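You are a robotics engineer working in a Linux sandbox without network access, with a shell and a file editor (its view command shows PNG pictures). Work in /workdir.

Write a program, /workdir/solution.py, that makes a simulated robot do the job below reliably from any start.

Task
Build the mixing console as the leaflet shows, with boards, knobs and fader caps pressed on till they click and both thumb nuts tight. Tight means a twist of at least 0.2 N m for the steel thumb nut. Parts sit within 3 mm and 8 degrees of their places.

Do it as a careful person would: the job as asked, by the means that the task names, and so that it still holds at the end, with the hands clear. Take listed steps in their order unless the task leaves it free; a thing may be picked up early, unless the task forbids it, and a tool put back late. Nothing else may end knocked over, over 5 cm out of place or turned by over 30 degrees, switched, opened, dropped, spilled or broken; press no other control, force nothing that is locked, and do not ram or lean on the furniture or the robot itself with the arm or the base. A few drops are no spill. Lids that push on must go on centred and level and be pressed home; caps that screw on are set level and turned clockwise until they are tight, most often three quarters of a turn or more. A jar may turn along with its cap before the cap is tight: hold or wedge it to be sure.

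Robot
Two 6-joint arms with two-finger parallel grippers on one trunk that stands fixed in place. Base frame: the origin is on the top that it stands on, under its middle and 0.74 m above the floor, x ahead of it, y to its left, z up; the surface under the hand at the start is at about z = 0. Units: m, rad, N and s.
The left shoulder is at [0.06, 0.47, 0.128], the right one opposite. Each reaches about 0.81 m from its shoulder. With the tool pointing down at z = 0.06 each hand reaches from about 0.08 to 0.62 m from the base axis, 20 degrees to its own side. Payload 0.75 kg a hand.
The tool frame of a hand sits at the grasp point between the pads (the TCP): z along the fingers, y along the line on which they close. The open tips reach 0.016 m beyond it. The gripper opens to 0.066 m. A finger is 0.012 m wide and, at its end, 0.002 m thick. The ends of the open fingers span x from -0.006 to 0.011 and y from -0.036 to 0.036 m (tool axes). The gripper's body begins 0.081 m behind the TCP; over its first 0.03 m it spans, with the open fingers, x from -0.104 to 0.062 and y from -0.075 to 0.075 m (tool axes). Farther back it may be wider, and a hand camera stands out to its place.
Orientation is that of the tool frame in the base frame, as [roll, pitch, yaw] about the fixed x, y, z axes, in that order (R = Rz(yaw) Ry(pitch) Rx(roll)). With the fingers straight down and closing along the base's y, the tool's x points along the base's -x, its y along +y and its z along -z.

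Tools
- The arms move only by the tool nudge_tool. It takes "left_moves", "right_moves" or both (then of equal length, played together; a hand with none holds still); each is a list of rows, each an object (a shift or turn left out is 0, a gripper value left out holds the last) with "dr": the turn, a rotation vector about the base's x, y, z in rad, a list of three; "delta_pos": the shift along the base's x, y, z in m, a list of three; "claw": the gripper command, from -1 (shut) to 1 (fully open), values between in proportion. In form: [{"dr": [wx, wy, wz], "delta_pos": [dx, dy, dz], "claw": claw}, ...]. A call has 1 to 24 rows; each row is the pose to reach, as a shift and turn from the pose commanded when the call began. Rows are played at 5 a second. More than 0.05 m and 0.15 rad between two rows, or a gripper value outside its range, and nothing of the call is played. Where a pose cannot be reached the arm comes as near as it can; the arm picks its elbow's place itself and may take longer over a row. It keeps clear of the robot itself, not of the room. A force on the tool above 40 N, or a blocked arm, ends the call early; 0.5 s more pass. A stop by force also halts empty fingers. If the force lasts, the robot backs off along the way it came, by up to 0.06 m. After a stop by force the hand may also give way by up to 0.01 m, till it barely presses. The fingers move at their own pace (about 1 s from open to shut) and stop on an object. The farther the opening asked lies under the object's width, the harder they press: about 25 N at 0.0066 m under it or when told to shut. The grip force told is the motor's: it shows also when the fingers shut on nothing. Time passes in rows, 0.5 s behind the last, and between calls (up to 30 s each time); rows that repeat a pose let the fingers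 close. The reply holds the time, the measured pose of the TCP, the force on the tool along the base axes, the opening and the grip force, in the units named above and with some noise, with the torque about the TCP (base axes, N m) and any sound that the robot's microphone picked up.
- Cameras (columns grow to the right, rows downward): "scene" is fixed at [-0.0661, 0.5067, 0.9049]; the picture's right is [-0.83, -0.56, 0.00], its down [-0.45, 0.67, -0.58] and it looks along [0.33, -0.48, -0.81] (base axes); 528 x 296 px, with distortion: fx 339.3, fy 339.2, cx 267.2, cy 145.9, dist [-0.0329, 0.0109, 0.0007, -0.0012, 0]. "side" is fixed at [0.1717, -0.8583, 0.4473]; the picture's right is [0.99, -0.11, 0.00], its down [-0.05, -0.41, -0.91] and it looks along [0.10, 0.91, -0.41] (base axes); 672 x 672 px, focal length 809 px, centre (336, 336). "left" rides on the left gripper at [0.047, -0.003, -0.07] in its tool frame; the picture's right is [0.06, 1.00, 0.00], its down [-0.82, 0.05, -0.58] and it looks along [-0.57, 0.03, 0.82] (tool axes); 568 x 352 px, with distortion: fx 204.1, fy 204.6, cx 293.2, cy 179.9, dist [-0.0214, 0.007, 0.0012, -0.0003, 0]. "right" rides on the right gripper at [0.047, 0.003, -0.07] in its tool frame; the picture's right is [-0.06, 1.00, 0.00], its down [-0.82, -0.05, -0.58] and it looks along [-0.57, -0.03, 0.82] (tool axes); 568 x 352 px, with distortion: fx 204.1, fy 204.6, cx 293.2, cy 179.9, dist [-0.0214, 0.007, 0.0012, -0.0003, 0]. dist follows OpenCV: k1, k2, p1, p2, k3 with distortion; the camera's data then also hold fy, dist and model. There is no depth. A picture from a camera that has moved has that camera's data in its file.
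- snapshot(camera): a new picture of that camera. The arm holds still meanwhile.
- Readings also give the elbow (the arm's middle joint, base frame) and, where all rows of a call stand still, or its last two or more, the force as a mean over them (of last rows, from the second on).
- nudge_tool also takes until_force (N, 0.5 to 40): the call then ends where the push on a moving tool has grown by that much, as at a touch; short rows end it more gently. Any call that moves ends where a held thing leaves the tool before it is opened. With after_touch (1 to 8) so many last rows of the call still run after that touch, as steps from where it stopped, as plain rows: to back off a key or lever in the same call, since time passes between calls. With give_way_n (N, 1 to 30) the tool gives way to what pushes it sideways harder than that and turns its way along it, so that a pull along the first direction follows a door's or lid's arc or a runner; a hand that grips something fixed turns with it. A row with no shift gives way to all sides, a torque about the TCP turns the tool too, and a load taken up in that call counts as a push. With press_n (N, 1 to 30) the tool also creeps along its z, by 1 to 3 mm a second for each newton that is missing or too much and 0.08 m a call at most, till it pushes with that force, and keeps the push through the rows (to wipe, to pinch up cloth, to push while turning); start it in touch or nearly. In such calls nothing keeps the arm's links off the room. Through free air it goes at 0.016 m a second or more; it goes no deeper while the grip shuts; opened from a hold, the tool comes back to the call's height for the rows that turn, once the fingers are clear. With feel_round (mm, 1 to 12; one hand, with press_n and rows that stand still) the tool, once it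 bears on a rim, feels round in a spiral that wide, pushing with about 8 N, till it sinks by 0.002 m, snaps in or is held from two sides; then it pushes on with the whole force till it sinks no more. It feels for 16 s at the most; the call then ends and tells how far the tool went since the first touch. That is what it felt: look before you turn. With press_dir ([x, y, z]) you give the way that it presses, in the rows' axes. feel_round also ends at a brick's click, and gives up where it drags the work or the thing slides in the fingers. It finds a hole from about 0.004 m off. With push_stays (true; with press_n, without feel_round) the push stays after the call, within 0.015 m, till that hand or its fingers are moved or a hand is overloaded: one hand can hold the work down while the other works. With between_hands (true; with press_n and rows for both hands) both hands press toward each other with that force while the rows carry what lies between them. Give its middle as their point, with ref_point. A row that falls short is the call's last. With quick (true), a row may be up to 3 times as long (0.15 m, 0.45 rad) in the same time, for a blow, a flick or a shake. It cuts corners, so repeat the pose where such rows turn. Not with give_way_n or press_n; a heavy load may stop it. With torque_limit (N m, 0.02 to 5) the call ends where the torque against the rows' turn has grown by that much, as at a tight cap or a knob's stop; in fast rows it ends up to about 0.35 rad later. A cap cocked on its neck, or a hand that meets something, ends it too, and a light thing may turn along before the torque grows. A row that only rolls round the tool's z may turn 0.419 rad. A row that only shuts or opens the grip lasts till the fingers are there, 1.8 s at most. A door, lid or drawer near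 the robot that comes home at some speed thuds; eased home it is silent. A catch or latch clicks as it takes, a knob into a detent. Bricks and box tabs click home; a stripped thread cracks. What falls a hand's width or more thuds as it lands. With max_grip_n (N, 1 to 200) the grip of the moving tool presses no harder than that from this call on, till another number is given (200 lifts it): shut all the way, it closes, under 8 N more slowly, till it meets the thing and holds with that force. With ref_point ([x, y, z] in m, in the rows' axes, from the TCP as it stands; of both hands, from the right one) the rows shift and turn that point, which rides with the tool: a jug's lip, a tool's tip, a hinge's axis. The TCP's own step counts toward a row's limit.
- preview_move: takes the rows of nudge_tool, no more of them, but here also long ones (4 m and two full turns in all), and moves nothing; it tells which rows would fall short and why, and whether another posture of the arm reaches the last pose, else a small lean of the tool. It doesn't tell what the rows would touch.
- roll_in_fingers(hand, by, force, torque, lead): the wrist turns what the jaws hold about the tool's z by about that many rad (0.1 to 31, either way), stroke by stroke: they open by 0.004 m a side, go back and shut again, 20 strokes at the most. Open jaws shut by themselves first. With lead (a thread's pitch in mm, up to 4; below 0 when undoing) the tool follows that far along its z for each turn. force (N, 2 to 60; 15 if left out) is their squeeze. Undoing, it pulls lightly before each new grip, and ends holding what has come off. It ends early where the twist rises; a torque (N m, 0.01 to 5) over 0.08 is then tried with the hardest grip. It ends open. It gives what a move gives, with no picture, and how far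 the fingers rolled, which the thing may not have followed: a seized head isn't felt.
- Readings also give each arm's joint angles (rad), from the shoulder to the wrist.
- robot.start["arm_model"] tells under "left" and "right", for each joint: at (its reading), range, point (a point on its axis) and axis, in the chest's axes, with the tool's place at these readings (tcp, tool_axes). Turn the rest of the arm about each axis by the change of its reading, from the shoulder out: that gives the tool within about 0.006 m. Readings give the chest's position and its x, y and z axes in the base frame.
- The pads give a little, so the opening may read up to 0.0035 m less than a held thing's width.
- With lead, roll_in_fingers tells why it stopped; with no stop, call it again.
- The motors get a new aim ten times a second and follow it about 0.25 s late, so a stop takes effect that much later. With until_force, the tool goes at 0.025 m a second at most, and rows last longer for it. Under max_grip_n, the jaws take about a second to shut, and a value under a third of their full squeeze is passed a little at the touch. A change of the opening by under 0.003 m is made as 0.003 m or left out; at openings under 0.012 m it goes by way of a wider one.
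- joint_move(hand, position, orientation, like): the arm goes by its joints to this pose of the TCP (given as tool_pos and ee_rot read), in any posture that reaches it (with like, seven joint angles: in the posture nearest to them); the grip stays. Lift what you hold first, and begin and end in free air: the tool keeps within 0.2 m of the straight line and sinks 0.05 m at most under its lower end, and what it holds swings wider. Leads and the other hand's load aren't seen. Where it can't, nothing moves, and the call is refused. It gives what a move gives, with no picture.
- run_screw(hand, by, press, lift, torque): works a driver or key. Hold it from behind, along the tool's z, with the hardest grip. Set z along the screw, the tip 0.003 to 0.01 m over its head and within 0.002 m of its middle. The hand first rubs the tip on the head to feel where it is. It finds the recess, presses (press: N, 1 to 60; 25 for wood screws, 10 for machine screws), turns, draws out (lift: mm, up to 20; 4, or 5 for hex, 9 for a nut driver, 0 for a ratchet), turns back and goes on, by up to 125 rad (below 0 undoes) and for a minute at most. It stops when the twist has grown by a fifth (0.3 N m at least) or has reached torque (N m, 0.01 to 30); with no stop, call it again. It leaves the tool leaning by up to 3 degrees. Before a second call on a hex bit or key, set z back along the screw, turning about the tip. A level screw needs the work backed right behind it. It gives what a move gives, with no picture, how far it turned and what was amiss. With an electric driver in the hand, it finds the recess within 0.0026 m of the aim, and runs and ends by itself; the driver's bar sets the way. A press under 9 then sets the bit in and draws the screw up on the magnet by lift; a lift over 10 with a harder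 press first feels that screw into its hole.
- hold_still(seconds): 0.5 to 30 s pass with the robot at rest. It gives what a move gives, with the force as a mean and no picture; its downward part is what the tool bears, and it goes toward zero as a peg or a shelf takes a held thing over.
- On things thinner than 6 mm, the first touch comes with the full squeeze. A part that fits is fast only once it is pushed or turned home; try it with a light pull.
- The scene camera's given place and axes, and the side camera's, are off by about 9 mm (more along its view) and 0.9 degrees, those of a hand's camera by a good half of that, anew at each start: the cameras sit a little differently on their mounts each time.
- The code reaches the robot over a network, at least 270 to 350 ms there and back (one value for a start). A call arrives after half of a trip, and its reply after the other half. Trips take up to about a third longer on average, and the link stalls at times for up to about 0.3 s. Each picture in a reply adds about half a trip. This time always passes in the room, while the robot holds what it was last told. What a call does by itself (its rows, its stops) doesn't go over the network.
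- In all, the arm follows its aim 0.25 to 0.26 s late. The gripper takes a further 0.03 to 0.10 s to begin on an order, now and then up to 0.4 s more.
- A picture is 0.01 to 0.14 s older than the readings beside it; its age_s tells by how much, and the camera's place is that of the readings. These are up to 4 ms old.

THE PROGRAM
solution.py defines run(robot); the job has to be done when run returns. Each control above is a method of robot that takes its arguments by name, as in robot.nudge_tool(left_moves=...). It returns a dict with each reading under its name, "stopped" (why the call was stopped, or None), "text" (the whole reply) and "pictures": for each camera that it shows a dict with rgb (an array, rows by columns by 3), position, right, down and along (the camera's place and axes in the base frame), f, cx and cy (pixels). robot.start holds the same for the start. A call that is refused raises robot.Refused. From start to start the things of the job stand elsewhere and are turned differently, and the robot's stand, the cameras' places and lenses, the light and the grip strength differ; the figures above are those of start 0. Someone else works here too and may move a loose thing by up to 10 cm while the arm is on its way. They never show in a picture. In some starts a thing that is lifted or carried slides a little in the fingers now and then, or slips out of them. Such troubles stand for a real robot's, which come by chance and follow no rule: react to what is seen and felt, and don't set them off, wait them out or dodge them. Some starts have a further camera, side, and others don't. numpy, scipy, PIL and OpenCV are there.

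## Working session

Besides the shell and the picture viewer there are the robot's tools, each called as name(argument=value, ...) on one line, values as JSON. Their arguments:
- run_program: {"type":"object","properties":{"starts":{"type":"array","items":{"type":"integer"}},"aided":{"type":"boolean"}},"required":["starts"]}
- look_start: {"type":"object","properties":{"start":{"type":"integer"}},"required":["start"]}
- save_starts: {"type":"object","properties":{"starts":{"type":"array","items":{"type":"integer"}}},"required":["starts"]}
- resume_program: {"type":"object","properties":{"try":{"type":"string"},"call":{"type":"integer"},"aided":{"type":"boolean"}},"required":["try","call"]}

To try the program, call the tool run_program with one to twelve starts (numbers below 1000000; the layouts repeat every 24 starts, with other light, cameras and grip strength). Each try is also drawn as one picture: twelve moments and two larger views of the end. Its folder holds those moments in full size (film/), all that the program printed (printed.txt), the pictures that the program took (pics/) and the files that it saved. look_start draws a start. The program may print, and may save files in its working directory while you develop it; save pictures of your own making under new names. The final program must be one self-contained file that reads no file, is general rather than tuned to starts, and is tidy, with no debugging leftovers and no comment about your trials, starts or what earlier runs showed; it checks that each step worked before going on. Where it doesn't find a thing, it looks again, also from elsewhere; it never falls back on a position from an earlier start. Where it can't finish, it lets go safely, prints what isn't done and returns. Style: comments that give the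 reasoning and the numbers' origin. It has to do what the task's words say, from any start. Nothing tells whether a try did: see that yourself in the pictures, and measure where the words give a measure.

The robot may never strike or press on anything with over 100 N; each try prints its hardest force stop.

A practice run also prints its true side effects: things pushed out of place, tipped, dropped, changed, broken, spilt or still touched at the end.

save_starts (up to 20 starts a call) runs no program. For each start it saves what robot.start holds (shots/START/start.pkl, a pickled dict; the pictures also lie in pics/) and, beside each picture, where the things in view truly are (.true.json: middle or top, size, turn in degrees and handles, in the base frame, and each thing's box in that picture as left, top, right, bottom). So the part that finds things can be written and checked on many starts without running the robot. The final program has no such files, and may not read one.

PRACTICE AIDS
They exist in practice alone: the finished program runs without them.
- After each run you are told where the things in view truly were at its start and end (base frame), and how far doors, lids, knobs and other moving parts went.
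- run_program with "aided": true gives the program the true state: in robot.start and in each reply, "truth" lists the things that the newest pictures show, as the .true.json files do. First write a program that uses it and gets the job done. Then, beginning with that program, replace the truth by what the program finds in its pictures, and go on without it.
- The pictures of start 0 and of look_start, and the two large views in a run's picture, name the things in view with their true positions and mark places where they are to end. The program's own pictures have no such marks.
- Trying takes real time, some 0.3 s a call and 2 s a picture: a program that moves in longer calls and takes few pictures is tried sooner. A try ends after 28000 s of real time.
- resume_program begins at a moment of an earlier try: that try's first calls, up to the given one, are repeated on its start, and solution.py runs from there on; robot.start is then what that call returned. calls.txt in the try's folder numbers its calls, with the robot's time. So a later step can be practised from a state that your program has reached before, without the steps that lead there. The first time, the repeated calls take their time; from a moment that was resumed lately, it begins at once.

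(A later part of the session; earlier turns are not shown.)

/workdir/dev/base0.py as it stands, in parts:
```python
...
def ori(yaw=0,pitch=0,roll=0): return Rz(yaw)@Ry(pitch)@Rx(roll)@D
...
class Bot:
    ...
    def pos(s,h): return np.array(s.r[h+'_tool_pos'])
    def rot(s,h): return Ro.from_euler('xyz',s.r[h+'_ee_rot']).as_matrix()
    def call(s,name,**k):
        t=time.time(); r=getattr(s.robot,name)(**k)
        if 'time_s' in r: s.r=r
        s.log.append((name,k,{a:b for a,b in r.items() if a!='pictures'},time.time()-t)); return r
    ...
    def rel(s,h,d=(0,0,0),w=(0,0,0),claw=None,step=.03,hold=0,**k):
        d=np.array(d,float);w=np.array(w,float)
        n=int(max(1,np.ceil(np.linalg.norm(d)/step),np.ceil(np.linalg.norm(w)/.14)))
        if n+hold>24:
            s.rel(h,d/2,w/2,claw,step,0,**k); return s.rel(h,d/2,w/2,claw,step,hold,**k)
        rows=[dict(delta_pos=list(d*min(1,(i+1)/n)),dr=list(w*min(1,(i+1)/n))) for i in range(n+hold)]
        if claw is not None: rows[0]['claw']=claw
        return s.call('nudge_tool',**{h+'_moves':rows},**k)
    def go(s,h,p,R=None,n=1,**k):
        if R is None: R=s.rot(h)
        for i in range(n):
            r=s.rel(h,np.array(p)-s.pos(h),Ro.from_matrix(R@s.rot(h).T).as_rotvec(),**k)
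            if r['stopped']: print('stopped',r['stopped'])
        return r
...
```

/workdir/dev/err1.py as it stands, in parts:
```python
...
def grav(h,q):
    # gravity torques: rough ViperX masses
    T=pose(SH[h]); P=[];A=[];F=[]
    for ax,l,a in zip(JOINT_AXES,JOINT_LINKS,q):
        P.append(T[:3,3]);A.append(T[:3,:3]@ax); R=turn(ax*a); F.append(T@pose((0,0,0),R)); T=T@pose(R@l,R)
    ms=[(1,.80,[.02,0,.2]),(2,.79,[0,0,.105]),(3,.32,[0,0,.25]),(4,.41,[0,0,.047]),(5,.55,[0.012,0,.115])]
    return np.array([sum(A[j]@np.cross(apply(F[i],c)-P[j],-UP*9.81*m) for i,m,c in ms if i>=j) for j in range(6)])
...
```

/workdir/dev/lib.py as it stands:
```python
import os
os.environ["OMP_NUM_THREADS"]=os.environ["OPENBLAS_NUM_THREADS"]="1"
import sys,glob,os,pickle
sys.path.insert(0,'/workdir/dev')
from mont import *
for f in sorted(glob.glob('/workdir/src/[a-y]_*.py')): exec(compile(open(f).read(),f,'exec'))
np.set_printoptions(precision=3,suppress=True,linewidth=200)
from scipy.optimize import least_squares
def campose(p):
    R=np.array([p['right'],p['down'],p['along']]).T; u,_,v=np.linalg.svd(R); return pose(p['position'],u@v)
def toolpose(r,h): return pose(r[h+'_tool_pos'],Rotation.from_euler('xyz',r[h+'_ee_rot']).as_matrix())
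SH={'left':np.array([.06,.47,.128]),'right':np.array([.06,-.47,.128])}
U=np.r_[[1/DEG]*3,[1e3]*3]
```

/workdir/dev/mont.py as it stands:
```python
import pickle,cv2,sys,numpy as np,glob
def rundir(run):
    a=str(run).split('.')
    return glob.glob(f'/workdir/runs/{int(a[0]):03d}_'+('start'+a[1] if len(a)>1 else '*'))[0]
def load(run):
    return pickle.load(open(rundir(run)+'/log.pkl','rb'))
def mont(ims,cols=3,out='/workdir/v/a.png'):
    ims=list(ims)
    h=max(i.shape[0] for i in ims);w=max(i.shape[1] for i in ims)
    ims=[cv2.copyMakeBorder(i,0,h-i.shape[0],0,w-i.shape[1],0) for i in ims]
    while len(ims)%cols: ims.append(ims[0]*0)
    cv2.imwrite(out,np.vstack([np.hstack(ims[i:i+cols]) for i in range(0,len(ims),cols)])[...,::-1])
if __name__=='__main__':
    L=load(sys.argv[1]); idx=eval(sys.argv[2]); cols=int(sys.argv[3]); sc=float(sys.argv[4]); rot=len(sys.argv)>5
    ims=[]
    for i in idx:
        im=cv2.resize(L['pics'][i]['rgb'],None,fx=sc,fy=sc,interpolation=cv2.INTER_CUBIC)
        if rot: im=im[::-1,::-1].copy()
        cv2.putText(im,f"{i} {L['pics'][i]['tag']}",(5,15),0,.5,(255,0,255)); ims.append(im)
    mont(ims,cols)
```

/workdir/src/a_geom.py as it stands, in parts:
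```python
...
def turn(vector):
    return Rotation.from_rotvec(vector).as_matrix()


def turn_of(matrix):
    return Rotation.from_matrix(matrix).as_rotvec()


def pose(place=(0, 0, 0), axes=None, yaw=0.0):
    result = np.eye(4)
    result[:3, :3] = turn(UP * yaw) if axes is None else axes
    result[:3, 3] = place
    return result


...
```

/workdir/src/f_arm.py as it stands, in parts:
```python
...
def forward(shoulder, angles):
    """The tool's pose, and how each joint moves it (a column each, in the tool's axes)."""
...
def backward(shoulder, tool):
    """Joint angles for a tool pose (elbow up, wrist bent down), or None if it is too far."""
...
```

```bash
cd /workdir && cat > dev/fric0.py <<'EOF'
from lib import *
exec(open('dev/err1.py').read().split("obs,mounts=")[1].split('\n',1)[1].split('for s in')[0])
import matplotlib
EOF
python3 dev/fric0.py; cat > dev/fric0.py <<'EOF'
from lib import *
exec(open('dev/err1.py').read().split("obs,mounts=")[1].split('\n',1)[1].split('for s in')[0])
for run in ('6.20','5.0'):
  s=int(run.split('.')[1]); L=load(run); st=pickle.load(open(f'shots/{s}/start.pkl','rb'))
  for h in ('right',):
    T=toolpose(st,h); q=backward(SH[h],T)
    # commanded start: vertical; assume sag by shoulder/elbow in ratio of torque/kp
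    g=grav(h,q); sag=g/np.array([43,265,227,78,37,10]); tilt=q[1]+q[2]+q[4]-np.pi; sag*=tilt/(sag[1]+sag[2]+sag[4]); print('sag',sag,g)
    C=forward(SH[h],q-sag)[0]; C[:3,:3]=np.diag([-1.,1,-1]); n=0
    for name,k,r,dt in L['log']:
        if name=='joint_move' and k['hand']==h: C=pose(k['position'],Rotation.from_euler('xyz',k['orientation']).as_matrix())
        elif name=='nudge_tool' and h+'_moves' in k:
            row=k[h+'_moves'][-1]; C=pose(C[:3,3]+row['delta_pos'],turn(row['dr'])@C[:3,:3])
        else: continue
        T=toolpose(r,h); q2=backward(SH[h],T); qc=backward(SH[h],C)
        if qc is None or q2 is None: print('far');continue
        J=forward(SH[h],q2)[1]; tau=J.T@np.r_[T[:3,:3].T@r[h+'_ft_torque'],T[:3,:3].T@r[h+'_force']]
        n+=1
        if n<45: print(len(k.get(h+'_moves',[])),((q2-q)*1e3).round().astype(int),((qc-q2)*1e3).round(1),tau.round(2),grav(h,q2)[1:3].round(1),r['stopped'] or '')
        q=q2
EOF
python3 dev/fric0.py
```

```text
sag [ 0.     0.004  0.003 -0.    -0.     0.   ] [ 0.     5.993  4.202 -0.047 -0.048  0.   ]
4 [ 0  1 -1  0  1  0] [-0.  -5.2 -2.  -0.1 -0.3  1.6] [-0.13  0.05 -0.16 -0.06 -0.16 -0.02] [6.  4.2] 
4 [0 0 0 0 0 0] [-0.  -5.2 -2.  -0.1 -0.3  1.6] [0.26 0.12 0.39 0.12 0.19 0.  ] [6.  4.2] 
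4 [0 0 1 0 0 0] [-0.2 -4.8 -2.8 -0.1  0.1  1.3] [-0.17 -0.14 -0.51 -0.08 -0.32  0.02] [6.  4.2] 
4 [0 0 0 0 0 0] [-0.2 -4.8 -2.8 -0.1  0.1  1.3] [-0.3   0.02  0.5  -0.14  0.34 -0.01] [6.  4.2] 
4 [ 0  0 -1  0  1  0] [-0.4 -5.3 -1.5 -0.2 -0.7  1.2] [-0.06  0.09  0.39 -0.04  0.23 -0.03] [6.  4.2] 
4 [0 0 0 0 0 0] [-0.4 -5.2 -2.  -0.2 -0.3  1.2] [ 0.29 -0.03 -0.44  0.19 -0.28  0.03] [6.  4.2] 
13 [ 344  660 -399   -4 -272  345] [  2.4   3.4 -10.3   1.4   3.2   4.4] [0.29 0.87 1.37 0.15 0.92 0.01] [10.5  4.4] 
8 [ -14   -3   80   14  -32 -796] [ -1.8 -34.2 -13.5  -6.1   4.5  -3.1] [-0.19  0.31 -1.15 -0.13 -1.34  0.  ] [10.4  4.3] 
8 [ -48  -17  -33   27   27 -836] [  2.6 -41.7  -7.1  -9.2  -3.7   1.2] [-0.05  1.39  0.61 -0.04 -0.23  0.01] [10.3  4.3] 
8 [ -15   14 -105    1   54 -801] [  0.9 -10.    8.9  -7.2 -24.5   0.5] [0.33 0.25 1.27 0.04 1.27 0.03] [10.4  4.4] 
19 [  92 -256  680  -53 -349 2452] [ -0.3 -29.7 -10.8   3.2   6.4   0.2] [-0.1  -0.04 -1.66  0.01 -1.14  0.  ] [8.7 4.1] 
14 [  -31   -33    13    58    12 -1611] [ -0.1 -33.2 -12.9  -8.5   0.1  -1.1] [ 0.28  0.98  0.18  0.11 -0.32 -0.01] [8.5 4.1] 
14 [-141  124 -274  -90  104 1432] [ -2.4  10.4 -22.6  -0.6   8.6   4.4] [ 0.56  0.43  2.03  0.33  1.43 -0.03] [9.5 4.3] 
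14 [  -39     3    47    57   -48 -1602] [  1.1   6.8 -10.5  -7.4  -3.5   4.7] [ 0.61 -0.38  0.19  0.16  0.45 -0.01] [9.4 4.3] 
14 [  90  354 -620  -18  273 1656] [  2.   26.6 -66.2   0.5  33.5   5.3] [-0.54  0.14  0.99 -0.22  1.16 -0.05] [11.2  4.4] 
14 [  -11    11   -25    23    19 -1575] [  0.1  -6.1 -16.1  -9.4   3.5  -0.2] [ 0.49 -0.28  0.26  0.15  0.46  0.05] [11.3  4.3] 
14 [ 181 -179  375  -32 -155 1748] [  1.8 -37.3 -11.6  -0.4   2.    3.3] [ 0.34 -0.9  -2.67  0.13 -2.   -0.03] [10.5  4.3] 
14 [  -29   -31     0    72    16 -1599] [  0.4 -29.9 -18.8  -8.6   5.5  -0.4] [-0.12 -0.44 -1.65 -0.01 -1.28  0.03] [10.3  4.3] 
14 [ 167  -76  158 -538 -157 1832] [ -1.   14.3 -39.6   1.3  21.9  -7.4] [-0.75  1.    2.45  0.35  1.61  0.01] [10.   4.4] 
14 [ -338  -236   464   776  -531 -2159] [ -2.7 -11.6 -13.6  -7.9  -8.5   0.2] [ 0.23  0.87  1.58 -0.13  0.67 -0.02] [8.5 4.3] 
2 [ -2 -21 -67 -21 105  31] [ -0.3 -34.1 -19.3 -13.   -2.   10.2] [ 0.39  1.61  0.79  0.08 -0.07  0.01] [8.5 4.4] 
14 [ -25 -701  638 -327  397 1665] [ -0.7 -14.    9.3  -0.   -4.9   7.6] [ 0.07  0.01 -1.41 -0.06 -1.08 -0.04] [3.  4.2] 
5 [-128  115  191   57 -341 -120] [ 4.2 14.8  3.1 -0.5 -8.9  7.4] [ 0.28 -0.48 -0.43  0.12  0.17 -0.04] [3.4 3.7] 
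6 [ 574  -64  204 -662  -47  991] [-5.8  8.6 -1.5 -3.6 -4.9  3.2] [ 0.27 -0.08 -0.95 -0.07 -0.69  0.04] [2.6 3.4] 
9 [ -571    77  -195   661    39 -1779] [ -0.2  21.3 -16.8  -5.3   0.6   5.5] [ 0.26  0.35  1.74  0.14  0.73 -0.02] [3.4 3.6] 
8 [  -6   20  -18    2   10 -790] [  3.9  13.5 -12.  -11.5  -8.1  10.8] [0.06 0.39 1.53 0.09 0.61 0.01] [3.6 3.6] 
6 [-502 -215  295  676 -177 -958] [  5.4 -11.6  12.6  13.4 -21.2  -8.2] [-0.16 -0.03 -1.48  0.33 -0.9   0.01] [1.9 3.6] 
11 [ 483  447 -530 -658  478 1706] [  8.   12.9 -16.6  -5.1   4.3  12.8] [-0.04  0.31  1.62 -0.12  0.65 -0.04] [5.1 3.4] 
2 [  1 -41 -65   0 137   8] [  7.3 -13.9 -19.9  -6.1   3.4   6.9] [-0.2   0.87  0.51 -0.25 -0.47 -0.04] [5.  3.6] 
9 [-512 -112  -22  -35 -195  279] [ -1.5 -22.5  -5.8  -5.   -6.3   7.1] [ 0.28  0.88  0.94  0.12  0.22 -0.03] [4.7 4.1] 
5 [ -55  143   56    6 -242  -42] [ -1.7  16.7  -6.    2.5 -10.1  -1.2] [ 0.32 -0.76 -0.44  0.16  0.21  0.01] [5.4 3.7] 
6 [ 181 -219  446 -620 -565  697] [  7.1  -7.3  -2.1 -23.8  -5.7  32.5] [-0.    0.27 -1.17 -0.11 -0.45  0.02] [3.4 3.4] 
9 [ -190   242  -448   659   567 -1514] [  7.7  13.9 -13.2 -14.8  -3.2  18. ] [ 0.23  0.26  1.52  0.09  0.74 -0.01] [5.5 3.7] 
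8 [  10   24   -8  -29    6 -754] [  8.1   4.3  -3.1 -13.  -21.3   7.2] [-0.2   0.31  1.09 -0.07  0.59  0.02] [5.7 3.7] 
6 [-391   -2   95  624   16 -784] [  5.3   5.7  10.6  10.7 -21.8  -1.9] [ 0.07 -0.63 -0.6   0.14 -0.11 -0.02] [5.4 3.4] 
11 [ 478  207 -346 -741  317 1701] [  4.6  12.  -12.7  -8.7  -1.7   5.4] [ 0.16  0.13  1.4   0.22  0.74 -0.02] [7.  3.5] 
2 [  3 -21 -60   0 116 -10] [  1.6 -27.6 -11.4  -5.7   0.1   0.5] [-0.19  0.94  0.48 -0.06 -0.37  0.01] [7.  3.6] 
9 [ 498 -141  -23   75 -138 1256] [  1.8 -19.6 -15.6  -2.   -1.1   2.6] [0.08 1.05 0.77 0.11 0.09 0.01] [6.5 4.2] 
5 [ -68  110   90   37 -271  -82] [ -6.4  17.2 -16.9   2.5   4.1  -4. ] [ 0.11 -0.92 -0.73  0.04  0.03  0.02] [7.  3.9] 
6 [ 269  -64  302 -707 -277  776] [  1.2 -18.   -7.2  -3.4  -3.1   3.7] [ 0.53  0.63 -1.17 -0.05 -0.87  0.02] [6.1 3.4] 
9 [ -278    93  -324   740   299 -1574] [ -0.9   9.1 -15.6  -4.9   3.8   2.3] [ 0.4   0.63  2.25  0.12  1.12 -0.01] [7.2 3.8] 
8 [   1   18    0  -19    3 -784] [  7.3   5.6  -5.8 -12.8 -13.8  12.1] [ 0.14 -0.06  1.18  0.03  0.8   0.01] [7.3 3.8] 
6 [-248 -144  372  720 -385 -790] [  2.  -28.6   3.2   2.4 -20.   -0.2] [-0.57  0.29 -1.5   0.14 -0.85 -0.01] [5.9 3.4] 
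10 [ 251  353 -713 -744  810 1569] [  4.2  12.9 -22.6  -7.9   6.    5.5] [-0.32  0.19  1.52 -0.09  0.87 -0.02] [8.6 3.8] 
sag [ 0.     0.006  0.006 -0.    -0.     0.   ] [ 0.     5.224  4.338 -0.04  -0.06   0.   ]
3 [ -41 -125  351   -2 -224  -42] [ -4.4 -29.7  12.1   1.4  -6.7  -2.3] [ 0.18 -0.38 -1.59  0.15 -0.71 -0.  ] [4.2 4.3] 
12 [ 236  826 -793  -15 -386  309] [  6.8   2.6 -22.   -4.3   2.2   3.5] [-0.69  1.08  2.73 -0.14  1.85  0.03] [10.3  4.6] 
1 [  6  31 -52  -3  24   1] [  4.5   1.2 -24.7   2.2   9.2  -1.6] [-0.49  1.09  2.75 -0.14  1.91 -0.01] [10.4  4.6] 
3 [ -27  115 -417  -79  222  -58] [ -1.9   6.5 -41.8  -6.7  17.5  -0.8] [-0.23  1.51  2.88  0.05  2.58  0.02] [11.   4.6] 
1 [ -6   4  -8 -10   5  -1] [ -2.1 -10.1 -17.1  -7.3   4.8   4.3] [-0.28  0.5   0.78 -0.01  0.63 -0.02] [11.   4.6] 
far
far
9 [ 221 -312  392   95  343  184] [  1.2 -32.6 -13.3   7.2  15.9   3.6] [-0.14 -0.67 -2.51 -0.13 -2.04 -0.05] [9.1 4.4] 
4 [  67   12  237   10 -284   67] [ -0.5   5.5 -11.7   8.1   2.2  -1.2] [-0.36 -0.55 -0.81 -0.19 -0.32 -0.01] [9.2 4.4] 
1 [  0  49   0   7 -11  -1] [ -3.2   9.9 -37.5   3.7  12.   -4.6] [ 0.08  1.56  2.86 -0.02  1.68  0.02] [9.4 4.3] 
1 [  0   9 -14  -1   3   0] [ -4.8   2.5 -26.    4.7  10.5  -6.4] [ 0.2   0.71  2.4   0.06  1.58 -0.03] [9.5 4.3] 
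1 [-1  0  0  0  0 -1] [ -5.6   4.1 -28.6   4.7  11.6  -7.1] [0.12 1.17 2.42 0.06 1.4  0.04] [9.5 4.3] 
1 [-3  4 -9  2  6 -4] [ -4.1   1.6 -22.3   2.9   6.9  -5.4] [-0.01  0.89  2.69 -0.02  1.75  0.01] [9.5 4.3] 
1 [-1  0  0 -2 -1 -1] [ -5.    3.1 -25.7   4.7   9.6  -6.6] [-0.08  0.86  2.29 -0.09  1.44 -0.02] [9.5 4.3] 
1 [-2  3 -5  2  3 -2] [ -5.1   1.7 -23.2   2.9   7.7  -6.4] [0.57 0.82 2.5  0.23 1.62 0.02] [9.5 4.3] 
1 [-2  4 -4  0  1 -2] [ -4.9  -0.2 -21.7   3.    8.1  -6.1] [ 0.36  1.21  2.78  0.12  1.65 -0.02] [9.5 4.3] 
1 [-1  1 -2 -1  3 -1] [ -5.4   0.5 -22.5   3.9   6.4  -6.8] [ 0.1   0.62  2.17  0.02  1.43 -0.  ] [9.5 4.3] 
1 [-3  2 -5  1  2 -3] [ -4.4   0.5 -20.1   3.    5.9  -5.7] [0.35 1.05 2.54 0.12 1.55 0.01] [9.5 4.3] 
1 [ 0  1 -2  0  1  0] [ -2.5  -2.2 -15.2   3.    3.6  -3.7] [-0.02  0.99  1.81 -0.02  1.02 -0.02] [9.6 4.3] 
1 [ 0  1 -1  0  0  0] [ -0.6  -4.5 -11.3   3.    2.   -1.9] [-0.3  -0.58  0.03 -0.16  0.33  0.03] [9.6 4.3] 
1 [0 0 0 0 0 0] [ 1.2 -6.3 -8.6  3.   1.  -0.1] [ 0.26 -0.32 -0.21  0.11  0.    0.01] [9.6 4.3] 
1 [ 0  0  1  0 -1  0] [ 2.7 -8.4 -6.2  3.   0.8  1.4] [-0.57 -1.23 -1.77 -0.21 -0.8   0.01] [9.6 4.3] 
1 [ 2 -1  1  0  0  2] [ 2.8 -9.5 -4.5  3.   0.1  1.5] [-0.34 -0.34 -0.19 -0.13  0.01  0.  ] [9.6 4.3] 
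1 [ 1  0  1  0 -1  1] [  3.3 -11.5  -2.4   2.9   0.    2. ] [-0.04 -0.85 -0.97  0.01 -0.38 -0.01] [9.6 4.3] 
1 [ 3  0  2 -1 -1  5] [  1.9 -13.2  -1.9   3.8  -0.6  -1.5] [-0.32 -0.8  -1.31 -0.15 -0.59 -0.05] [9.5 4.3] 
1 [ 1 -1  7  0 -2  1] [  3.2 -13.6  -5.6   4.2   0.4  -0.3] [ 0.01 -1.07 -1.74 -0.04 -0.87 -0.03] [9.5 4.3] 
1 [1 0 1 0 0 1] [  2.8  -9.9 -12.    4.2   3.1  -0.7] [-0.24 -0.42 -0.22 -0.12  0.08 -0.03] [9.5 4.3] 
1 [ 1  1 -3  1  4  1] [  2.6  -7.9 -15.1   3.2   1.5  -0.7] [-0.32  1.09  2.24 -0.15  1.28 -0.05] [9.5 4.3] 
1 [ 0  0 -2  0 -1  0] [  3.6  -4.4 -18.6   2.8   4.7   0.4] [ 0.04  1.24  2.56 -0.02  1.46 -0.  ] [9.5 4.3] 
1 [ 2  1 -6 -1  3  2] [  2.7  -1.6 -18.6   3.7   4.5  -0.7] [-0.56  0.67  2.34 -0.26  1.57 -0.  ] [9.6 4.3] 
1 [ 2  0 -1  0  1  2] [  1.9   2.1 -23.1   3.2   6.3  -1.4] [0.13 0.77 2.42 0.01 1.59 0.02] [9.6 4.3] 
1 [  0   5 -10   0   6   0] [  2.4   0.9 -18.8   3.2   3.1  -0.9] [-0.22  1.1   2.59 -0.13  1.57 -0.02] [9.6 4.3] 
1 [ 1  3 -7  0  3  1] [  2.4   1.2 -18.2   3.2   2.3  -0.9] [-0.25  1.02  2.61 -0.13  1.64 -0.  ] [9.6 4.3] 
1 [ 2  5 -7  0  2  2] [  1.7  -0.2 -17.8   3.2   3.3  -1.6] [ 0.03  0.96  2.52 -0.04  1.6  -0.01] [9.6 4.3] 
1 [ 0  1 -2  0  1 -2] [ 0.5 -4.9 -9.9  3.2 -0.  -0.8] [ 0.07 -0.1   0.86  0.02  0.84 -0.04] [9.6 4.3] 
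1 [ 0  1 -1  0  0  0] [-0.3 -9.3 -2.5  3.2 -2.9 -1.6] [ 0.   -0.44 -0.82  0.02 -0.42  0.02] [9.7 4.3] 
1 [ 0  0  2  0 -1  0] [ -1.3 -12.6   2.    3.2  -4.2  -2.6] [-0.52 -0.9  -1.09 -0.23 -0.42 -0.02] [9.6 4.3] 
1 [ 0  0  9  0 -5  0] [ -2.3 -15.9  -0.8   3.6  -1.2  -3.7] [ 0.08 -0.94 -1.53  0.03 -0.76  0.  ] [9.6 4.3] 
1 [ 0 -1  6  0 -4  0] [ -3.3 -17.9  -1.1   4.1   0.2  -4.7] [-0.17 -0.32 -1.56 -0.06 -1.11  0.01] [9.6 4.3] 
1 [ 0  0  6  0 -2  0] [ -4.1 -21.7  -1.5   4.   -0.1  -5.5] [ 0.32 -0.98 -1.88  0.12 -1.05  0.02] [9.6 4.3] 
1 [-1  1  7  1 -1 -1] [ -4.  -26.1  -2.2   2.6  -1.2  -5.1] [ 0.52 -0.19 -1.56  0.22 -1.15  0.01] [9.6 4.3] 
1 [ 0 -1  7 -1 -4  0] [ -4.8 -28.2  -3.1   3.5   0.1  -6. ] [ 0.01 -0.29 -1.82  0.04 -1.32 -0.  ] [9.6 4.3] 
1 [ 0  0  1  0 -1  0] [ -4.4 -28.5  -6.5   3.5   3.6  -5.6] [ 0.13 -0.31 -1.3   0.05 -0.99  0.04] [9.6 4.3] 
1 [ 0 -1  2  0 -1  0] [ -4.3 -27.8 -10.6   3.5   7.1  -5.5] [ 0.35  0.06 -0.99  0.12 -0.98 -0.  ] [9.6 4.3] 
1 [ 0  0 -1  0  3  0] [ -4.  -28.8 -12.3   3.9   6.7  -5.2] [-0.16  0.52 -0.52 -0.08 -0.79 -0.02] [9.6 4.3] 
1 [ 0  0 -1  0  6  2] [ -4.2 -29.3 -13.3   3.8   3.7  -7.3] [-0.35  0.58  0.52 -0.19  0.05 -0.02] [9.6 4.3] Traceback (most recent call last):
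  File "/workdir/dev/fric0.py", line 3, in <module>
    import matplotlib
ModuleNotFoundError: No module named 'matplotlib'
```

```bash
cd /workdir && cat > dev/e3.py <<'EOF'
def main(b):
    rng=np.random.default_rng(1); H=('left','right'); rec=[]
    def tool(h): return pose(b.pos(h),b.rot(h))
    for px,py in ((.28,-.0),(.28,.28)):
      for h in H:
        sg=1 if h=='left' else -1; o=H[h=='left']
        if py==0: b.go(o,[.25,-.33*sg,.2],ori())
        b.go(h,[px,py*sg,.16],ori()); b.go(h,[px,py*sg,.11],ori())
        def step(dq,rows=1,hold=0,tag=''):
            q=backward(SH[h],tool(h)); A=forward(SH[h],q)[0]; R=[]
            for d in (dq if np.ndim(dq)==2 else [dq*min(1,(i+1)/rows) for i in range(rows+hold)]):
                B=forward(SH[h],q+d)[0]; R.append(dict(delta_pos=list(B[:3,3]-A[:3,3]),dr=list(turn_of(B[:3,:3]@A[:3,:3].T))))
            r=b.call('nudge_tool',**{h+'_moves':R}); q2=backward(SH[h],tool(h))
            rec.append((py,h,tag,d,q2-q,q2,r['time_s'],b.pos(h),np.array(r[h+'_force'])))
        u=np.array([2,4,-4,2,2,2])*1e-3
        for i in range(3): step(0*u,tag='hold')
        for sgn,n in ((1,3),(-1,11),(0,3),(1,11)):
            for i in range(n): step(sgn*u,tag='tri')
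        step(0*u,1,9,tag='longhold')
        if h=='right':
            a=np.array([6,20,14,6,7,5])*1e-3
            for k in range(8):
                t=u*(0,0,1,1,-1,-1,-1,1)[k]
                step(np.array([t+a*x for x in (1,-1,.8,-.8,.6,-.6,.4,-.4,0)]),tag='dither')
        b.rel(h,[0,0,.08])
    pickle.dump(rec,open('rec.pkl','wb'))
EOF
cat src/a_geom.py src/f_arm.py dev/base0.py dev/e3.py > solution.py
```

```text
(no output)
```

run_program(starts=[2,20], aided=true)

```text
start 2: the program ran to its end; ended at 204 s after 158 calls; force stops 0; side effects: none; picture: runs/007_start2/film.png
truly, at the start (base frame, m): console case middle [0.24, 0.031, 0.024], turned -97.0 degrees; needle meter middle [0.353, -0.343, 0.011], turned -75.0 degrees; faceplate middle [0.244, 0.364, 0.014], turned -93.0 degrees; red channel board middle [0.254, -0.221, 0.016], turned -91.0 degrees; yellow channel board middle [0.201, -0.153, 0.016], turned -87.0 degrees; green channel board middle [0.25, -0.273, 0.016], turned -90.0 degrees; blue channel board middle [0.236, -0.372, 0.016], turned -63.0 degrees; steel thumb nut middle [0.383, -0.085, 0.007], turned -90.0 degrees; steel thumb nut middle [0.386, -0.267, 0.007], turned -89.0 degrees; red fader cap middle [0.344, -0.195, 0.007], turned -98.0 degrees; console knob middle [0.397, 0.24, 0.009], turned -81.0 degrees; yellow fader cap middle [0.391, -0.228, 0.007], turned -104.0 degrees; console knob middle [0.481, 0.28, 0.009], turned -69.0 degrees; green fader cap middle [0.34, -0.141, 0.007], turned -126.0 degrees; console knob middle [0.352, 0.207, 0.009], turned -75.0 degrees; blue fader cap middle [0.339, -0.266, 0.007], turned -113.0 degrees
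truly, at the end (base frame, m): console case middle [0.24, 0.031, 0.024], turned -97.0 degrees; needle meter middle [0.353, -0.343, 0.011], turned -75.0 degrees; faceplate middle [0.244, 0.364, 0.014], turned -93.0 degrees; red channel board middle [0.254, -0.221, 0.016], turned -91.0 degrees; yellow channel board middle [0.201, -0.153, 0.016], turned -87.0 degrees; green channel board middle [0.25, -0.273, 0.016], turned -90.0 degrees; blue channel board middle [0.236, -0.372, 0.016], turned -63.0 degrees; steel thumb nut middle [0.383, -0.085, 0.007], turned -90.0 degrees; steel thumb nut middle [0.386, -0.267, 0.007], turned -89.0 degrees; red fader cap middle [0.344, -0.195, 0.007], turned -98.0 degrees; console knob middle [0.397, 0.24, 0.009], turned -81.0 degrees; yellow fader cap middle [0.391, -0.228, 0.007], turned -104.0 degrees; console knob middle [0.481, 0.28, 0.009], turned -69.0 degrees; green fader cap middle [0.34, -0.141, 0.007], turned -126.0 degrees; console knob middle [0.352, 0.207, 0.009], turned -75.0 degrees; blue fader cap middle [0.339, -0.266, 0.007], turned -113.0 degrees

start 20: the program ran to its end; ended at 218 s after 158 calls; force stops 0; side effects: none; picture: runs/007_start20/film.png
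truly, at the start (base frame, m): console case middle [0.273, 0.039, 0.024], turned -87.0 degrees; needle meter middle [0.376, -0.363, 0.011], turned -54.0 degrees; faceplate middle [0.274, 0.34, 0.014], turned -95.0 degrees; red channel board middle [0.22, -0.204, 0.016], turned -82.0 degrees; yellow channel board middle [0.216, -0.145, 0.016], turned -92.0 degrees; green channel board middle [0.214, -0.269, 0.016], turned -93.0 degrees; blue channel board middle [0.218, -0.35, 0.016], turned -67.0 degrees; steel thumb nut middle [0.398, -0.05, 0.007], turned -109.0 degrees; steel thumb nut middle [0.398, -0.171, 0.007], turned -98.0 degrees; red fader cap middle [0.325, -0.172, 0.007], turned -96.0 degrees; console knob middle [0.439, 0.244, 0.009], turned -81.0 degrees; yellow fader cap middle [0.404, -0.266, 0.007], turned -94.0 degrees; console knob middle [0.471, 0.391, 0.009], turned -66.0 degrees; green fader cap middle [0.332, -0.125, 0.007], turned -93.0 degrees; console knob middle [0.501, 0.245, 0.009], turned -121.0 degrees; blue fader cap middle [0.397, -0.226, 0.007], turned -93.0 degrees
truly, at the end (base frame, m): console case middle [0.273, 0.039, 0.024], turned -87.0 degrees; needle meter middle [0.376, -0.363, 0.011], turned -54.0 degrees; faceplate middle [0.274, 0.34, 0.014], turned -95.0 degrees; red channel board middle [0.22, -0.204, 0.016], turned -82.0 degrees; yellow channel board middle [0.216, -0.145, 0.016], turned -92.0 degrees; green channel board middle [0.214, -0.269, 0.016], turned -93.0 degrees; blue channel board middle [0.218, -0.35, 0.016], turned -67.0 degrees; steel thumb nut middle [0.398, -0.05, 0.007], turned -109.0 degrees; steel thumb nut middle [0.398, -0.171, 0.007], turned -98.0 degrees; red fader cap middle [0.325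, -0.172, 0.007], turned -96.0 degrees; console knob middle [0.439, 0.244, 0.009], turned -81.0 degrees; yellow fader cap middle [0.404, -0.266, 0.007], turned -94.0 degrees; console knob middle [0.471, 0.391, 0.009], turned -66.0 degrees; green fader cap middle [0.332, -0.125, 0.007], turned -93.0 degrees; console knob middle [0.501, 0.245, 0.009], turned -121.0 degrees; blue fader cap middle [0.397, -0.226, 0.007], turned -93.0 degrees
```

```bash
cd /workdir && python3 - <<'EOF'
import sys; sys.path.insert(0,'dev')
from lib import *
rec=pickle.load(open(rundir('7.20')+'/rec.pkl','rb'))
key=None
for py,h,tag,d,dq,q,t,p,f in rec:
    if h!='right': continue
    if (py,h)!=key: key=py,h; e=np.zeros(6); p0=p; print(key,q)
    e+=d-dq
    print(tag[:4],int(d[1]*1e3),(dq*1e3).round(1),(e*1e3).round(1),round(t,1),((p-p0)*1e3).round(1),f)
EOF
```

```text
(-0.0, 'right') [ 1.134  0.617  1.032 -0.007  1.49   1.131]
hold 0 [ 0.5  0.8  0.9 -0.5 -0.7  0.6] [-0.5 -0.8 -0.9  0.5  0.7 -0.6] 52.4 [0. 0. 0.] [0.  1.1 2.2]
hold 0 [ 0.2 -0.   1.4 -0.  -1.4  0.2] [-0.7 -0.8 -2.3  0.5  2.  -0.8] 53.5 [-0.1  0.  -0.4] [0.8 1.  1.9]
hold 0 [-0.5  2.1 -2.   1.8  0.8 -0.6] [-0.3 -2.9 -0.3 -1.3  1.3 -0.2] 54.6 [-0.1  0.3 -0.9] [0.2 0.1 1.6]
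tri 4 [0.3 0.9 1.1 1.9 1.1 0.2] [ 1.4  0.2 -5.4 -1.2  2.2  1.6] 55.7 [-0.8  0.1 -1.7] [-0.8 -1.6  0.3]
tri 4 [ 3.6  2.5  0.3 -0.1 -5.   3.6] [-0.2  1.7 -9.7  0.9  9.2  0. ] 56.8 [-2.1  1.7 -3.1] [ 0.4 -1.1  2.2]
tri 4 [ 2.3  2.5  0.6  0.1 -0.9  2.3] [ -0.5   3.2 -14.3   2.8  12.1  -0.2] 57.9 [-3.2  2.2 -4.6] [-1.1 -3.7 -0.2]
tri -4 [ 0.5  1.6 -1.1 -0.8  1.3  0.6] [-3.  -2.4 -9.2  1.7  8.8 -2.8] 58.9 [-3.3  2.2 -5.1] [-1.8 -4.3  0.4]
tri -4 [-0.1  1.1  2.2  1.4 -1.5 -0.2] [-4.9 -7.5 -7.4 -1.7  8.2 -4.6] 60.0 [-3.6  2.1 -6.3] [-3.4 -7.1 -0.7]
tri -4 [-3.6  1.8 -3.8 -0.   2.  -3.6] [ -3.3 -13.3   0.5  -3.7   4.2  -3. ] 61.1 [-1.7  1.7 -6.1] [-2.1 -4.1 -0.9]
tri -4 [-2.8 -1.3  2.7 -0.  -1.3 -2.8] [ -2.4 -16.    1.8  -5.7   3.6  -2.2] 62.2 [-0.5  0.8 -6.2] [-3.3 -7.3 -1.7]
tri -4 [-0.2  0.2 -0.3 -5.9 -3.8  0.4] [ -4.3 -20.1   6.1  -1.8   5.3  -4.6] 63.4 [ 1.   1.  -6.2] [1.3 2.4 1.5]
tri -4 [-0.8  0.8  2.   0.5  0.8 -0.8] [ -5.5 -24.9   8.1  -4.3   2.6  -5.8] 64.4 [ 1.   0.3 -7.2] [1.8 5.  2.6]
tri -4 [-2.9  0.3  0.4 -0.9  1.  -2.8] [ -4.6 -29.2  11.7  -5.4  -0.5  -4.9] 65.5 [ 2.4 -0.7 -7.5] [2.  4.9 1.4]
tri -4 [-4.4 -0.6  1.3 -0.  -0.8 -4.3] [ -2.2 -32.7  14.4  -7.4  -1.7  -2.6] 66.6 [ 4.4 -1.8 -7.6] [2.7 4.1 1.5]
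tri -4 [-3.1 -1.2 11.8 -0.5 -9.7 -0.9] [ -1.2 -35.5   6.6  -8.9   6.   -3.7] 67.8 [  5.6  -3.2 -10.5] [3.1 7.1 1.7]
tri -4 [-3.   0.7  4.8  0.   1.1 -5. ] [ -0.2 -40.3   5.8 -11.    2.9  -0.7] 68.8 [  6.4  -5.1 -12.3] [4.5 8.6 0.7]
tri -4 [-0.7 -1.5  7.  -4.  -4.2 -0.2] [ -1.5 -42.8   2.8  -8.9   5.1  -2.5] 70.0 [  7.1  -6.3 -13.6] [2.5 5.6 0.3]
tri 0 [-0.2  0.1 -0.9  0.   0.8  1.8] [ -1.3 -42.9   3.7  -8.9   4.3  -4.3] 71.1 [  7.2  -6.3 -13.4] [ 1.   4.4 -0.8]
tri 0 [-0.3 -0.3 -0.4 -0.   0.7 -0.3] [ -1.1 -42.5   4.1  -8.9   3.5  -4.1] 72.2 [  7.3  -6.4 -13.1] [ 2.   3.2 -0.9]
tri 0 [ 0.1 -2.6  3.8 -0.9 -3.9  0.2] [ -1.2 -40.    0.2  -8.    7.5  -4.3] 73.3 [  7.4  -6.5 -12.9] [ 0.8  4.  -0.6]
tri 4 [-0.2  0.  -1.1 -0.   1.  -0.2] [  1.  -36.   -2.7  -6.    8.4  -2.1] 74.4 [  7.5  -6.5 -12.6] [-0.4  0.2 -1.9]
tri 4 [ 2.   0.3 -0.2 -0.5 -3.6  2.1] [  1.  -32.3  -6.5  -3.5  14.1  -2.2] 75.5 [  7.   -5.4 -12.7] [3.1 6.  0.9]
tri 4 [ 2.8 -0.8  0.7  0.   0.1  2.8] [  0.2 -27.5 -11.2  -1.6  15.9  -3. ] 76.6 [  5.6  -4.9 -12.5] [ 0.7  2.  -1.7]
tri 4 [ 2.   0.1 -1.5  0.   1.4  1.9] [  0.2 -23.6 -13.7   0.4  16.5  -3. ] 77.7 [  4.7  -4.4 -12.1] [ 0.  -1.3 -1.6]
tri 4 [ 0.2  0.8 -3.8  5.9  4.7 -0.5] [  2.  -20.4 -13.9  -3.5  13.8  -0.5] 78.8 [  3.5  -3.9 -11.4] [-2.5 -4.7 -1.6]
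tri 4 [ 0.7  0.2 -7.2 -0.1  2.5  0.6] [  3.3 -16.7 -10.7  -1.4  13.4   0.9] 79.8 [ 3.7 -2.7 -9.4] [-2.  -5.2 -2. ]
tri 4 [ 3.9 -0.9  0.6  0.9 -1.4  3.8] [  1.4 -11.7 -15.3  -0.3  16.8  -0.9] 80.9 [ 1.8 -1.6 -9.1] [-3.  -6.  -2.6]
tri 4 [ 2.2  0.5 -8.5  0.9  6.3  0.1] [  1.2  -8.2 -10.8   0.8  12.5   1. ] 82.0 [ 0.9 -0.4 -6.8] [-3.7 -7.2 -1.4]
tri 4 [ 2.3  1.9 -3.3  0.   1.4  2.3] [  0.9  -6.1 -11.5   2.8  13.1   0.7] 83.1 [ 0.   0.5 -6.8] [-3.8 -7.8 -0.9]
tri 4 [2.4 0.5 0.1 2.7 0.7 2.1] [  0.5  -2.6 -15.6   2.1  14.5   0.6] 84.3 [-1.7  1.1 -7.1] [-3.7 -8.6 -1.1]
tri 4 [ 4.   5.6 -8.4 -0.8  4.7  4.1] [ -1.5  -4.1 -11.2   4.9  11.8  -1.5] 85.3 [-3.1  2.7 -7.5] [-3.1 -9.1 -1.8]
long 0 [ 0.6  1.8 -3.4 -0.   1.7 -1.4] [-2.1 -5.9 -7.8  4.9 10.1 -0. ] 88.2 [-3.2  3.2 -7.4] [-2.2 -6.3 -0.9]
dith 0 [-1.1  4.8 -2.7  8.1 -0.5 -1.8] [ -1.  -10.7  -5.1  -3.2  10.6   1.8] 90.9 [-3.9  4.2 -9.1] [-2.2 -6.4 -0.6]
dith 0 [-1.4  9.5 -3.6  1.  -1.  -1.5] [  0.4 -20.2  -1.5  -4.2  11.6   3.3] 93.6 [ -3.1   4.7 -13. ] [1.7 5.  1.7]
dith 4 [  3.6   1.3 -11.7   1.7   6.8   3.5] [ -1.2 -17.5   6.3  -3.9   6.9   1.8] 96.3 [ -4.6   6.8 -10.2] [1.  3.1 2. ]
dith 4 [0.7 1.7 0.4 1.9 1.  0.5] [  0.1 -15.2   1.8  -3.8   7.9   3.3] 98.9 [ -5.4   6.8 -11.2] [-2.1 -6.1 -1.2]
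dith -4 [-1.2  8.  -3.4 -3.7  3.6  3. ] [ -0.7 -27.2   9.3  -2.1   2.3  -1.7] 101.8 [ -4.2   6.1 -14.4] [2.3 3.7 1.2]
dith -4 [-0.8  0.5 10.6 -2.2 -8.7 -2.6] [ -1.9 -31.7   2.7  -1.9   9.1  -1.1] 104.5 [ -3.7   5.1 -17.8] [2.2 5.8 0.9]
dith -4 [-4.2 -3.2 15.3  1.5 -3.6 -4.5] [  0.4 -32.4  -8.6  -5.4  10.7   1.4] 107.3 [ -3.1   1.8 -20.6] [-1.1 -0.9 -1.3]
dith 4 [  2.2   1.9 -10.1  -3.1   5.6   2.6] [  0.1 -30.3  -2.5  -0.2   7.    0.8] 110.0 [ -3.1   3.1 -18.6] [-1.8 -3.7 -2.2]
(0.28, 'right') [ 0.71  -0.179  2.147  0.006  1.14   0.708]
hold 0 [ 0.8  2.8  2.9 -0.  -5.7  0.8] [-0.8 -2.8 -2.9  0.   5.7 -0.8] 158.7 [0. 0. 0.] [ 0.1 -0.4  2.6]
hold 0 [-0.  -0.   1.1  0.  -1.1 -0. ] [-0.8 -2.8 -4.1  0.   6.8 -0.7] 159.8 [-0.1 -0.1 -0.3] [0.  0.3 2.5]
hold 0 [ 1.   0.2  0.5 -0.8 -0.   0.1] [-1.7 -3.  -4.6  0.8  6.9 -0.9] 160.8 [-0.3 -0.1 -0.5] [-0.5  0.   2.3]
tri 4 [ 0.1  2.6  0.6 -0.2 -0.3  0.2] [ 0.1 -1.5 -9.1  3.1  9.2  0.9] 161.9 [-0.4 -0.2 -1.4] [-0.6 -0.9  0.6]
tri 4 [ 1.3  4.5 -1.   0.4  0.1  1.3] [  0.9  -2.  -12.1   4.6  11.1   1.6] 163.1 [-0.5  0.3 -2.4] [-2.2 -2.4 -0.5]
tri 4 [1.8 1.7 0.  2.  2.  1.9] [  1.    0.3 -16.1   4.7  11.1   1.7] 164.2 [-1.4  0.7 -2.9] [-1.1 -3.4 -1. ]
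tri -4 [ 1.3  0.  -0.4 -0.   0.4  1.3] [ -2.2  -3.7 -11.7   2.7   8.8  -1.6] 165.2 [-1.6  1.  -2.8] [-2.3 -2.5 -1.8]
tri -4 [ 0.   0.3 -0.7 -0.   0.4  0. ] [-4.3 -8.1 -7.   0.7  6.4 -3.6] 166.3 [-1.5  1.1 -2.7] [-1.3 -1.5 -0.9]
tri -4 [ 0.  -0.1 -0.2 -0.   0.4  0. ] [ -6.3 -11.9  -2.8  -1.3   4.   -5.6] 167.4 [-1.5  1.1 -2.6] [-1.2  0.6 -0.3]
tri -4 [-5.4 -0.4  3.7 -1.5 -1.9 -6.8] [ -2.8 -15.5  -2.5  -1.8   3.9  -0.8] 168.5 [-0.9 -0.8 -3.5] [2.2 1.3 1.9]
tri -4 [-0.1  0.3  2.9 -4.2  0.   1.7] [ -4.8 -19.8  -1.4   0.4   1.9  -4.5] 169.6 [-1.1 -2.  -4.4] [1.6 2.3 1.2]
tri -4 [-1.3 -0.5  2.  -0.6 -3.7 -1.1] [ -5.4 -23.3   0.6  -1.1   3.6  -5.3] 170.7 [-0.7 -2.3 -4.8] [2.7 2.5 1.4]
tri -4 [-1.8  0.   1.4 -0.8 -0.8 -1.5] [ -5.6 -27.3   3.2  -2.3   2.4  -5.9] 171.8 [-0.5 -3.  -5.2] [2.7 3.  0.7]
tri -4 [ 0.1 -1.6  8.1 -3.5 -1.2 -5.4] [ -7.7 -29.7  -0.9  -0.8   1.5  -2.5] 172.9 [-1.9 -5.  -7. ] [ 3.6  3.4 -0.1]
tri -4 [-3.9 -0.7  1.1  1.8 -1.7 -4.6] [ -5.8 -33.    2.   -4.5   1.2   0.1] 174.0 [-1.4 -5.6 -7.1] [ 3.3  4.3 -0.4]
tri -4 [-2.1 -8.9  7.7 -2.5 -4.7 -1.1] [ -5.8 -28.1  -1.8  -4.    3.9  -0.8] 175.1 [-1.8 -7.3 -6.7] [3.1 3.6 0.6]
tri -4 [-2.3  0.4  0.7 -0.7 -1.9  0. ] [ -5.5 -32.5   1.5  -5.3   3.8  -2.8] 176.2 [-1.2 -7.8 -7. ] [3.4 3.5 0.2]
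tri 0 [-0.8 -0.5  0.9  0.  -0.4 -0.8] [ -4.7 -32.    0.7  -5.3   4.2  -2. ] 177.3 [-1.2 -8.1 -7.1] [ 3.4  4.  -0.1]
tri 0 [-0.3 -0.2  0.2  0.  -0.  -0.3] [ -4.4 -31.8   0.5  -5.3   4.2  -1.7] 178.4 [-1.2 -8.2 -7.1] [3.1 3.6 0.8]
tri 0 [-0.  -0.3  0.7  0.  -0.4 -0. ] [ -4.3 -31.5  -0.2  -5.3   4.5  -1.7] 179.5 [-1.3 -8.3 -7.2] [2.7 2.3 1.2]
tri 4 [ 0.6 -1.5  0.8 -1.4 -0.9  1.2] [ -3.  -26.   -5.   -1.9   7.4  -0.9] 180.7 [-1.3 -8.4 -7. ] [2.1 2.2 0.5]
tri 4 [-1.1 -1.   0.6  1.7 -0.9 -1.9] [  0.1 -21.   -9.7  -1.6  10.3   3. ] 181.7 [-1.3 -8.4 -6.9] [ 2.8  0.5 -0.9]
tri 4 [ 0.   0.3 -0.7 -0.   0.4  0. ] [  2.1 -17.4 -13.    0.4  12.    4.9] 182.8 [-1.2 -8.3 -6.8] [-0.2  0.4 -1.8]
tri 4 [ 4.9  0.3 -7.9 -0.1  7.7  2.9] [ -0.8 -13.6  -9.1   2.4   6.3   4.1] 183.9 [-1.3 -6.6 -4.7] [-1.5 -1.6 -2. ]
tri 4 [ 4.7  0.6 -2.8 -0.1  2.2  4.8] [ -3.5 -10.3 -10.2   4.5   6.1   1.3] 185.0 [-1.8 -5.3 -4.1] [-1.8 -1.6 -2.6]
tri 4 [ 1.4 -1.3  0.6  0.2 -2.2  1.3] [ -2.9  -5.  -14.9   6.3  10.2   2. ] 186.1 [-1.9 -4.8 -3.9] [-1.8 -1.9 -0.7]
tri 4 [-0.6  6.1 -9.1  7.5  5.   1.4] [-0.4 -7.1 -9.7  0.8  7.2  2.6] 187.4 [-1.3 -2.7 -3.1] [-4.3 -2.7 -1.4]
tri 4 [-0.1  2.1 -2.1  0.   0.  -0.1] [  1.7  -5.1 -11.6   2.8   9.1   4.7] 188.5 [-0.8 -2.3 -3.1] [-4.  -2.8 -0.5]
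tri 4 [ 2.2  0.7 -3.3  1.4  2.6  5.9] [  1.5  -1.8 -12.4   3.4   8.5   0.8] 189.6 [-1.  -1.3 -2.4] [-2.7 -3.1 -2.4]
tri 4 [ 5.4  1.4 -1.1 -0.1 -0.4  5.4] [ -1.9   0.8 -15.3   5.6  10.9  -2.6] 190.7 [-1.7  0.1 -2.5] [-2.8 -4.  -0.6]
tri 4 [-1.   3.6 -2.2  8.5 -0.1 -5.7] [  1.1   1.2 -17.1  -1.   12.9   5.1] 191.8 [-2.   1.5 -2.9] [-3.4 -2.9 -0.6]
long 0 [ 1.1  0.3 -1.7 -1.5 -0.1  1.6] [  0.1   0.9 -15.3   0.5  13.    3.4] 194.7 [-1.6  1.9 -2.5] [-4.1 -1.7 -1.2]
dith 0 [  4.4  12.6 -11.7  -2.5  10.3   4.5] [ -4.3 -11.7  -3.6   3.    2.7  -1.1] 197.4 [-1.   3.5 -2.9] [1.7 1.5 0.4]
dith 0 [ -7.2   0.8   1.7   2.3  -0.1 -10.1] [  2.9 -12.5  -5.3   0.7   2.8   9. ] 200.1 [-0.3  1.9 -3.6] [-1.2 -1.9 -1.4]
dith 4 [ 2.   6.7 -7.   0.3 -4.   3.8] [  2.9 -15.2  -2.3   2.4   8.8   7.1] 202.8 [ 1.5  4.3 -3.6] [1.1 0.8 0.8]
dith 4 [ 6.3  0.3  5.1  2.6 -1.1  8.4] [ -1.4 -11.5 -11.4   1.8  11.9   0.8] 205.6 [-1.1  5.1 -5.1] [-2.  -2.4 -1.7]
dith -4 [-4.9  1.5  0.2 -1.6 -0.3 -6.4] [  1.5 -17.   -7.7   1.3  10.3   5.2] 208.2 [ 0.   3.8 -5.6] [0.9 0.3 0.2]
dith -4 [-1.5 -0.9 -1.6 -1.7  3.9 -1.8] [  0.9 -20.1  -2.1   1.    4.4   4.9] 211.0 [ 0.3  3.1 -4.9] [2.4 1.6 0.9]
dith -4 [-1.2 -1.2  4.9  0.6 -1.5 -3.5] [  0.1 -22.9  -3.   -1.6   3.9   6.4] 213.6 [-0.5  2.1 -5.9] [2.8 2.9 0.1]
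dith 4 [-0.4 -1.3  3.2 -0.6 -4.1  5. ] [  2.5 -17.5 -10.2   1.   10.    3.4] 216.3 [-0.5  1.8 -6.4] [ 1.7 -0.1 -1.4]
```

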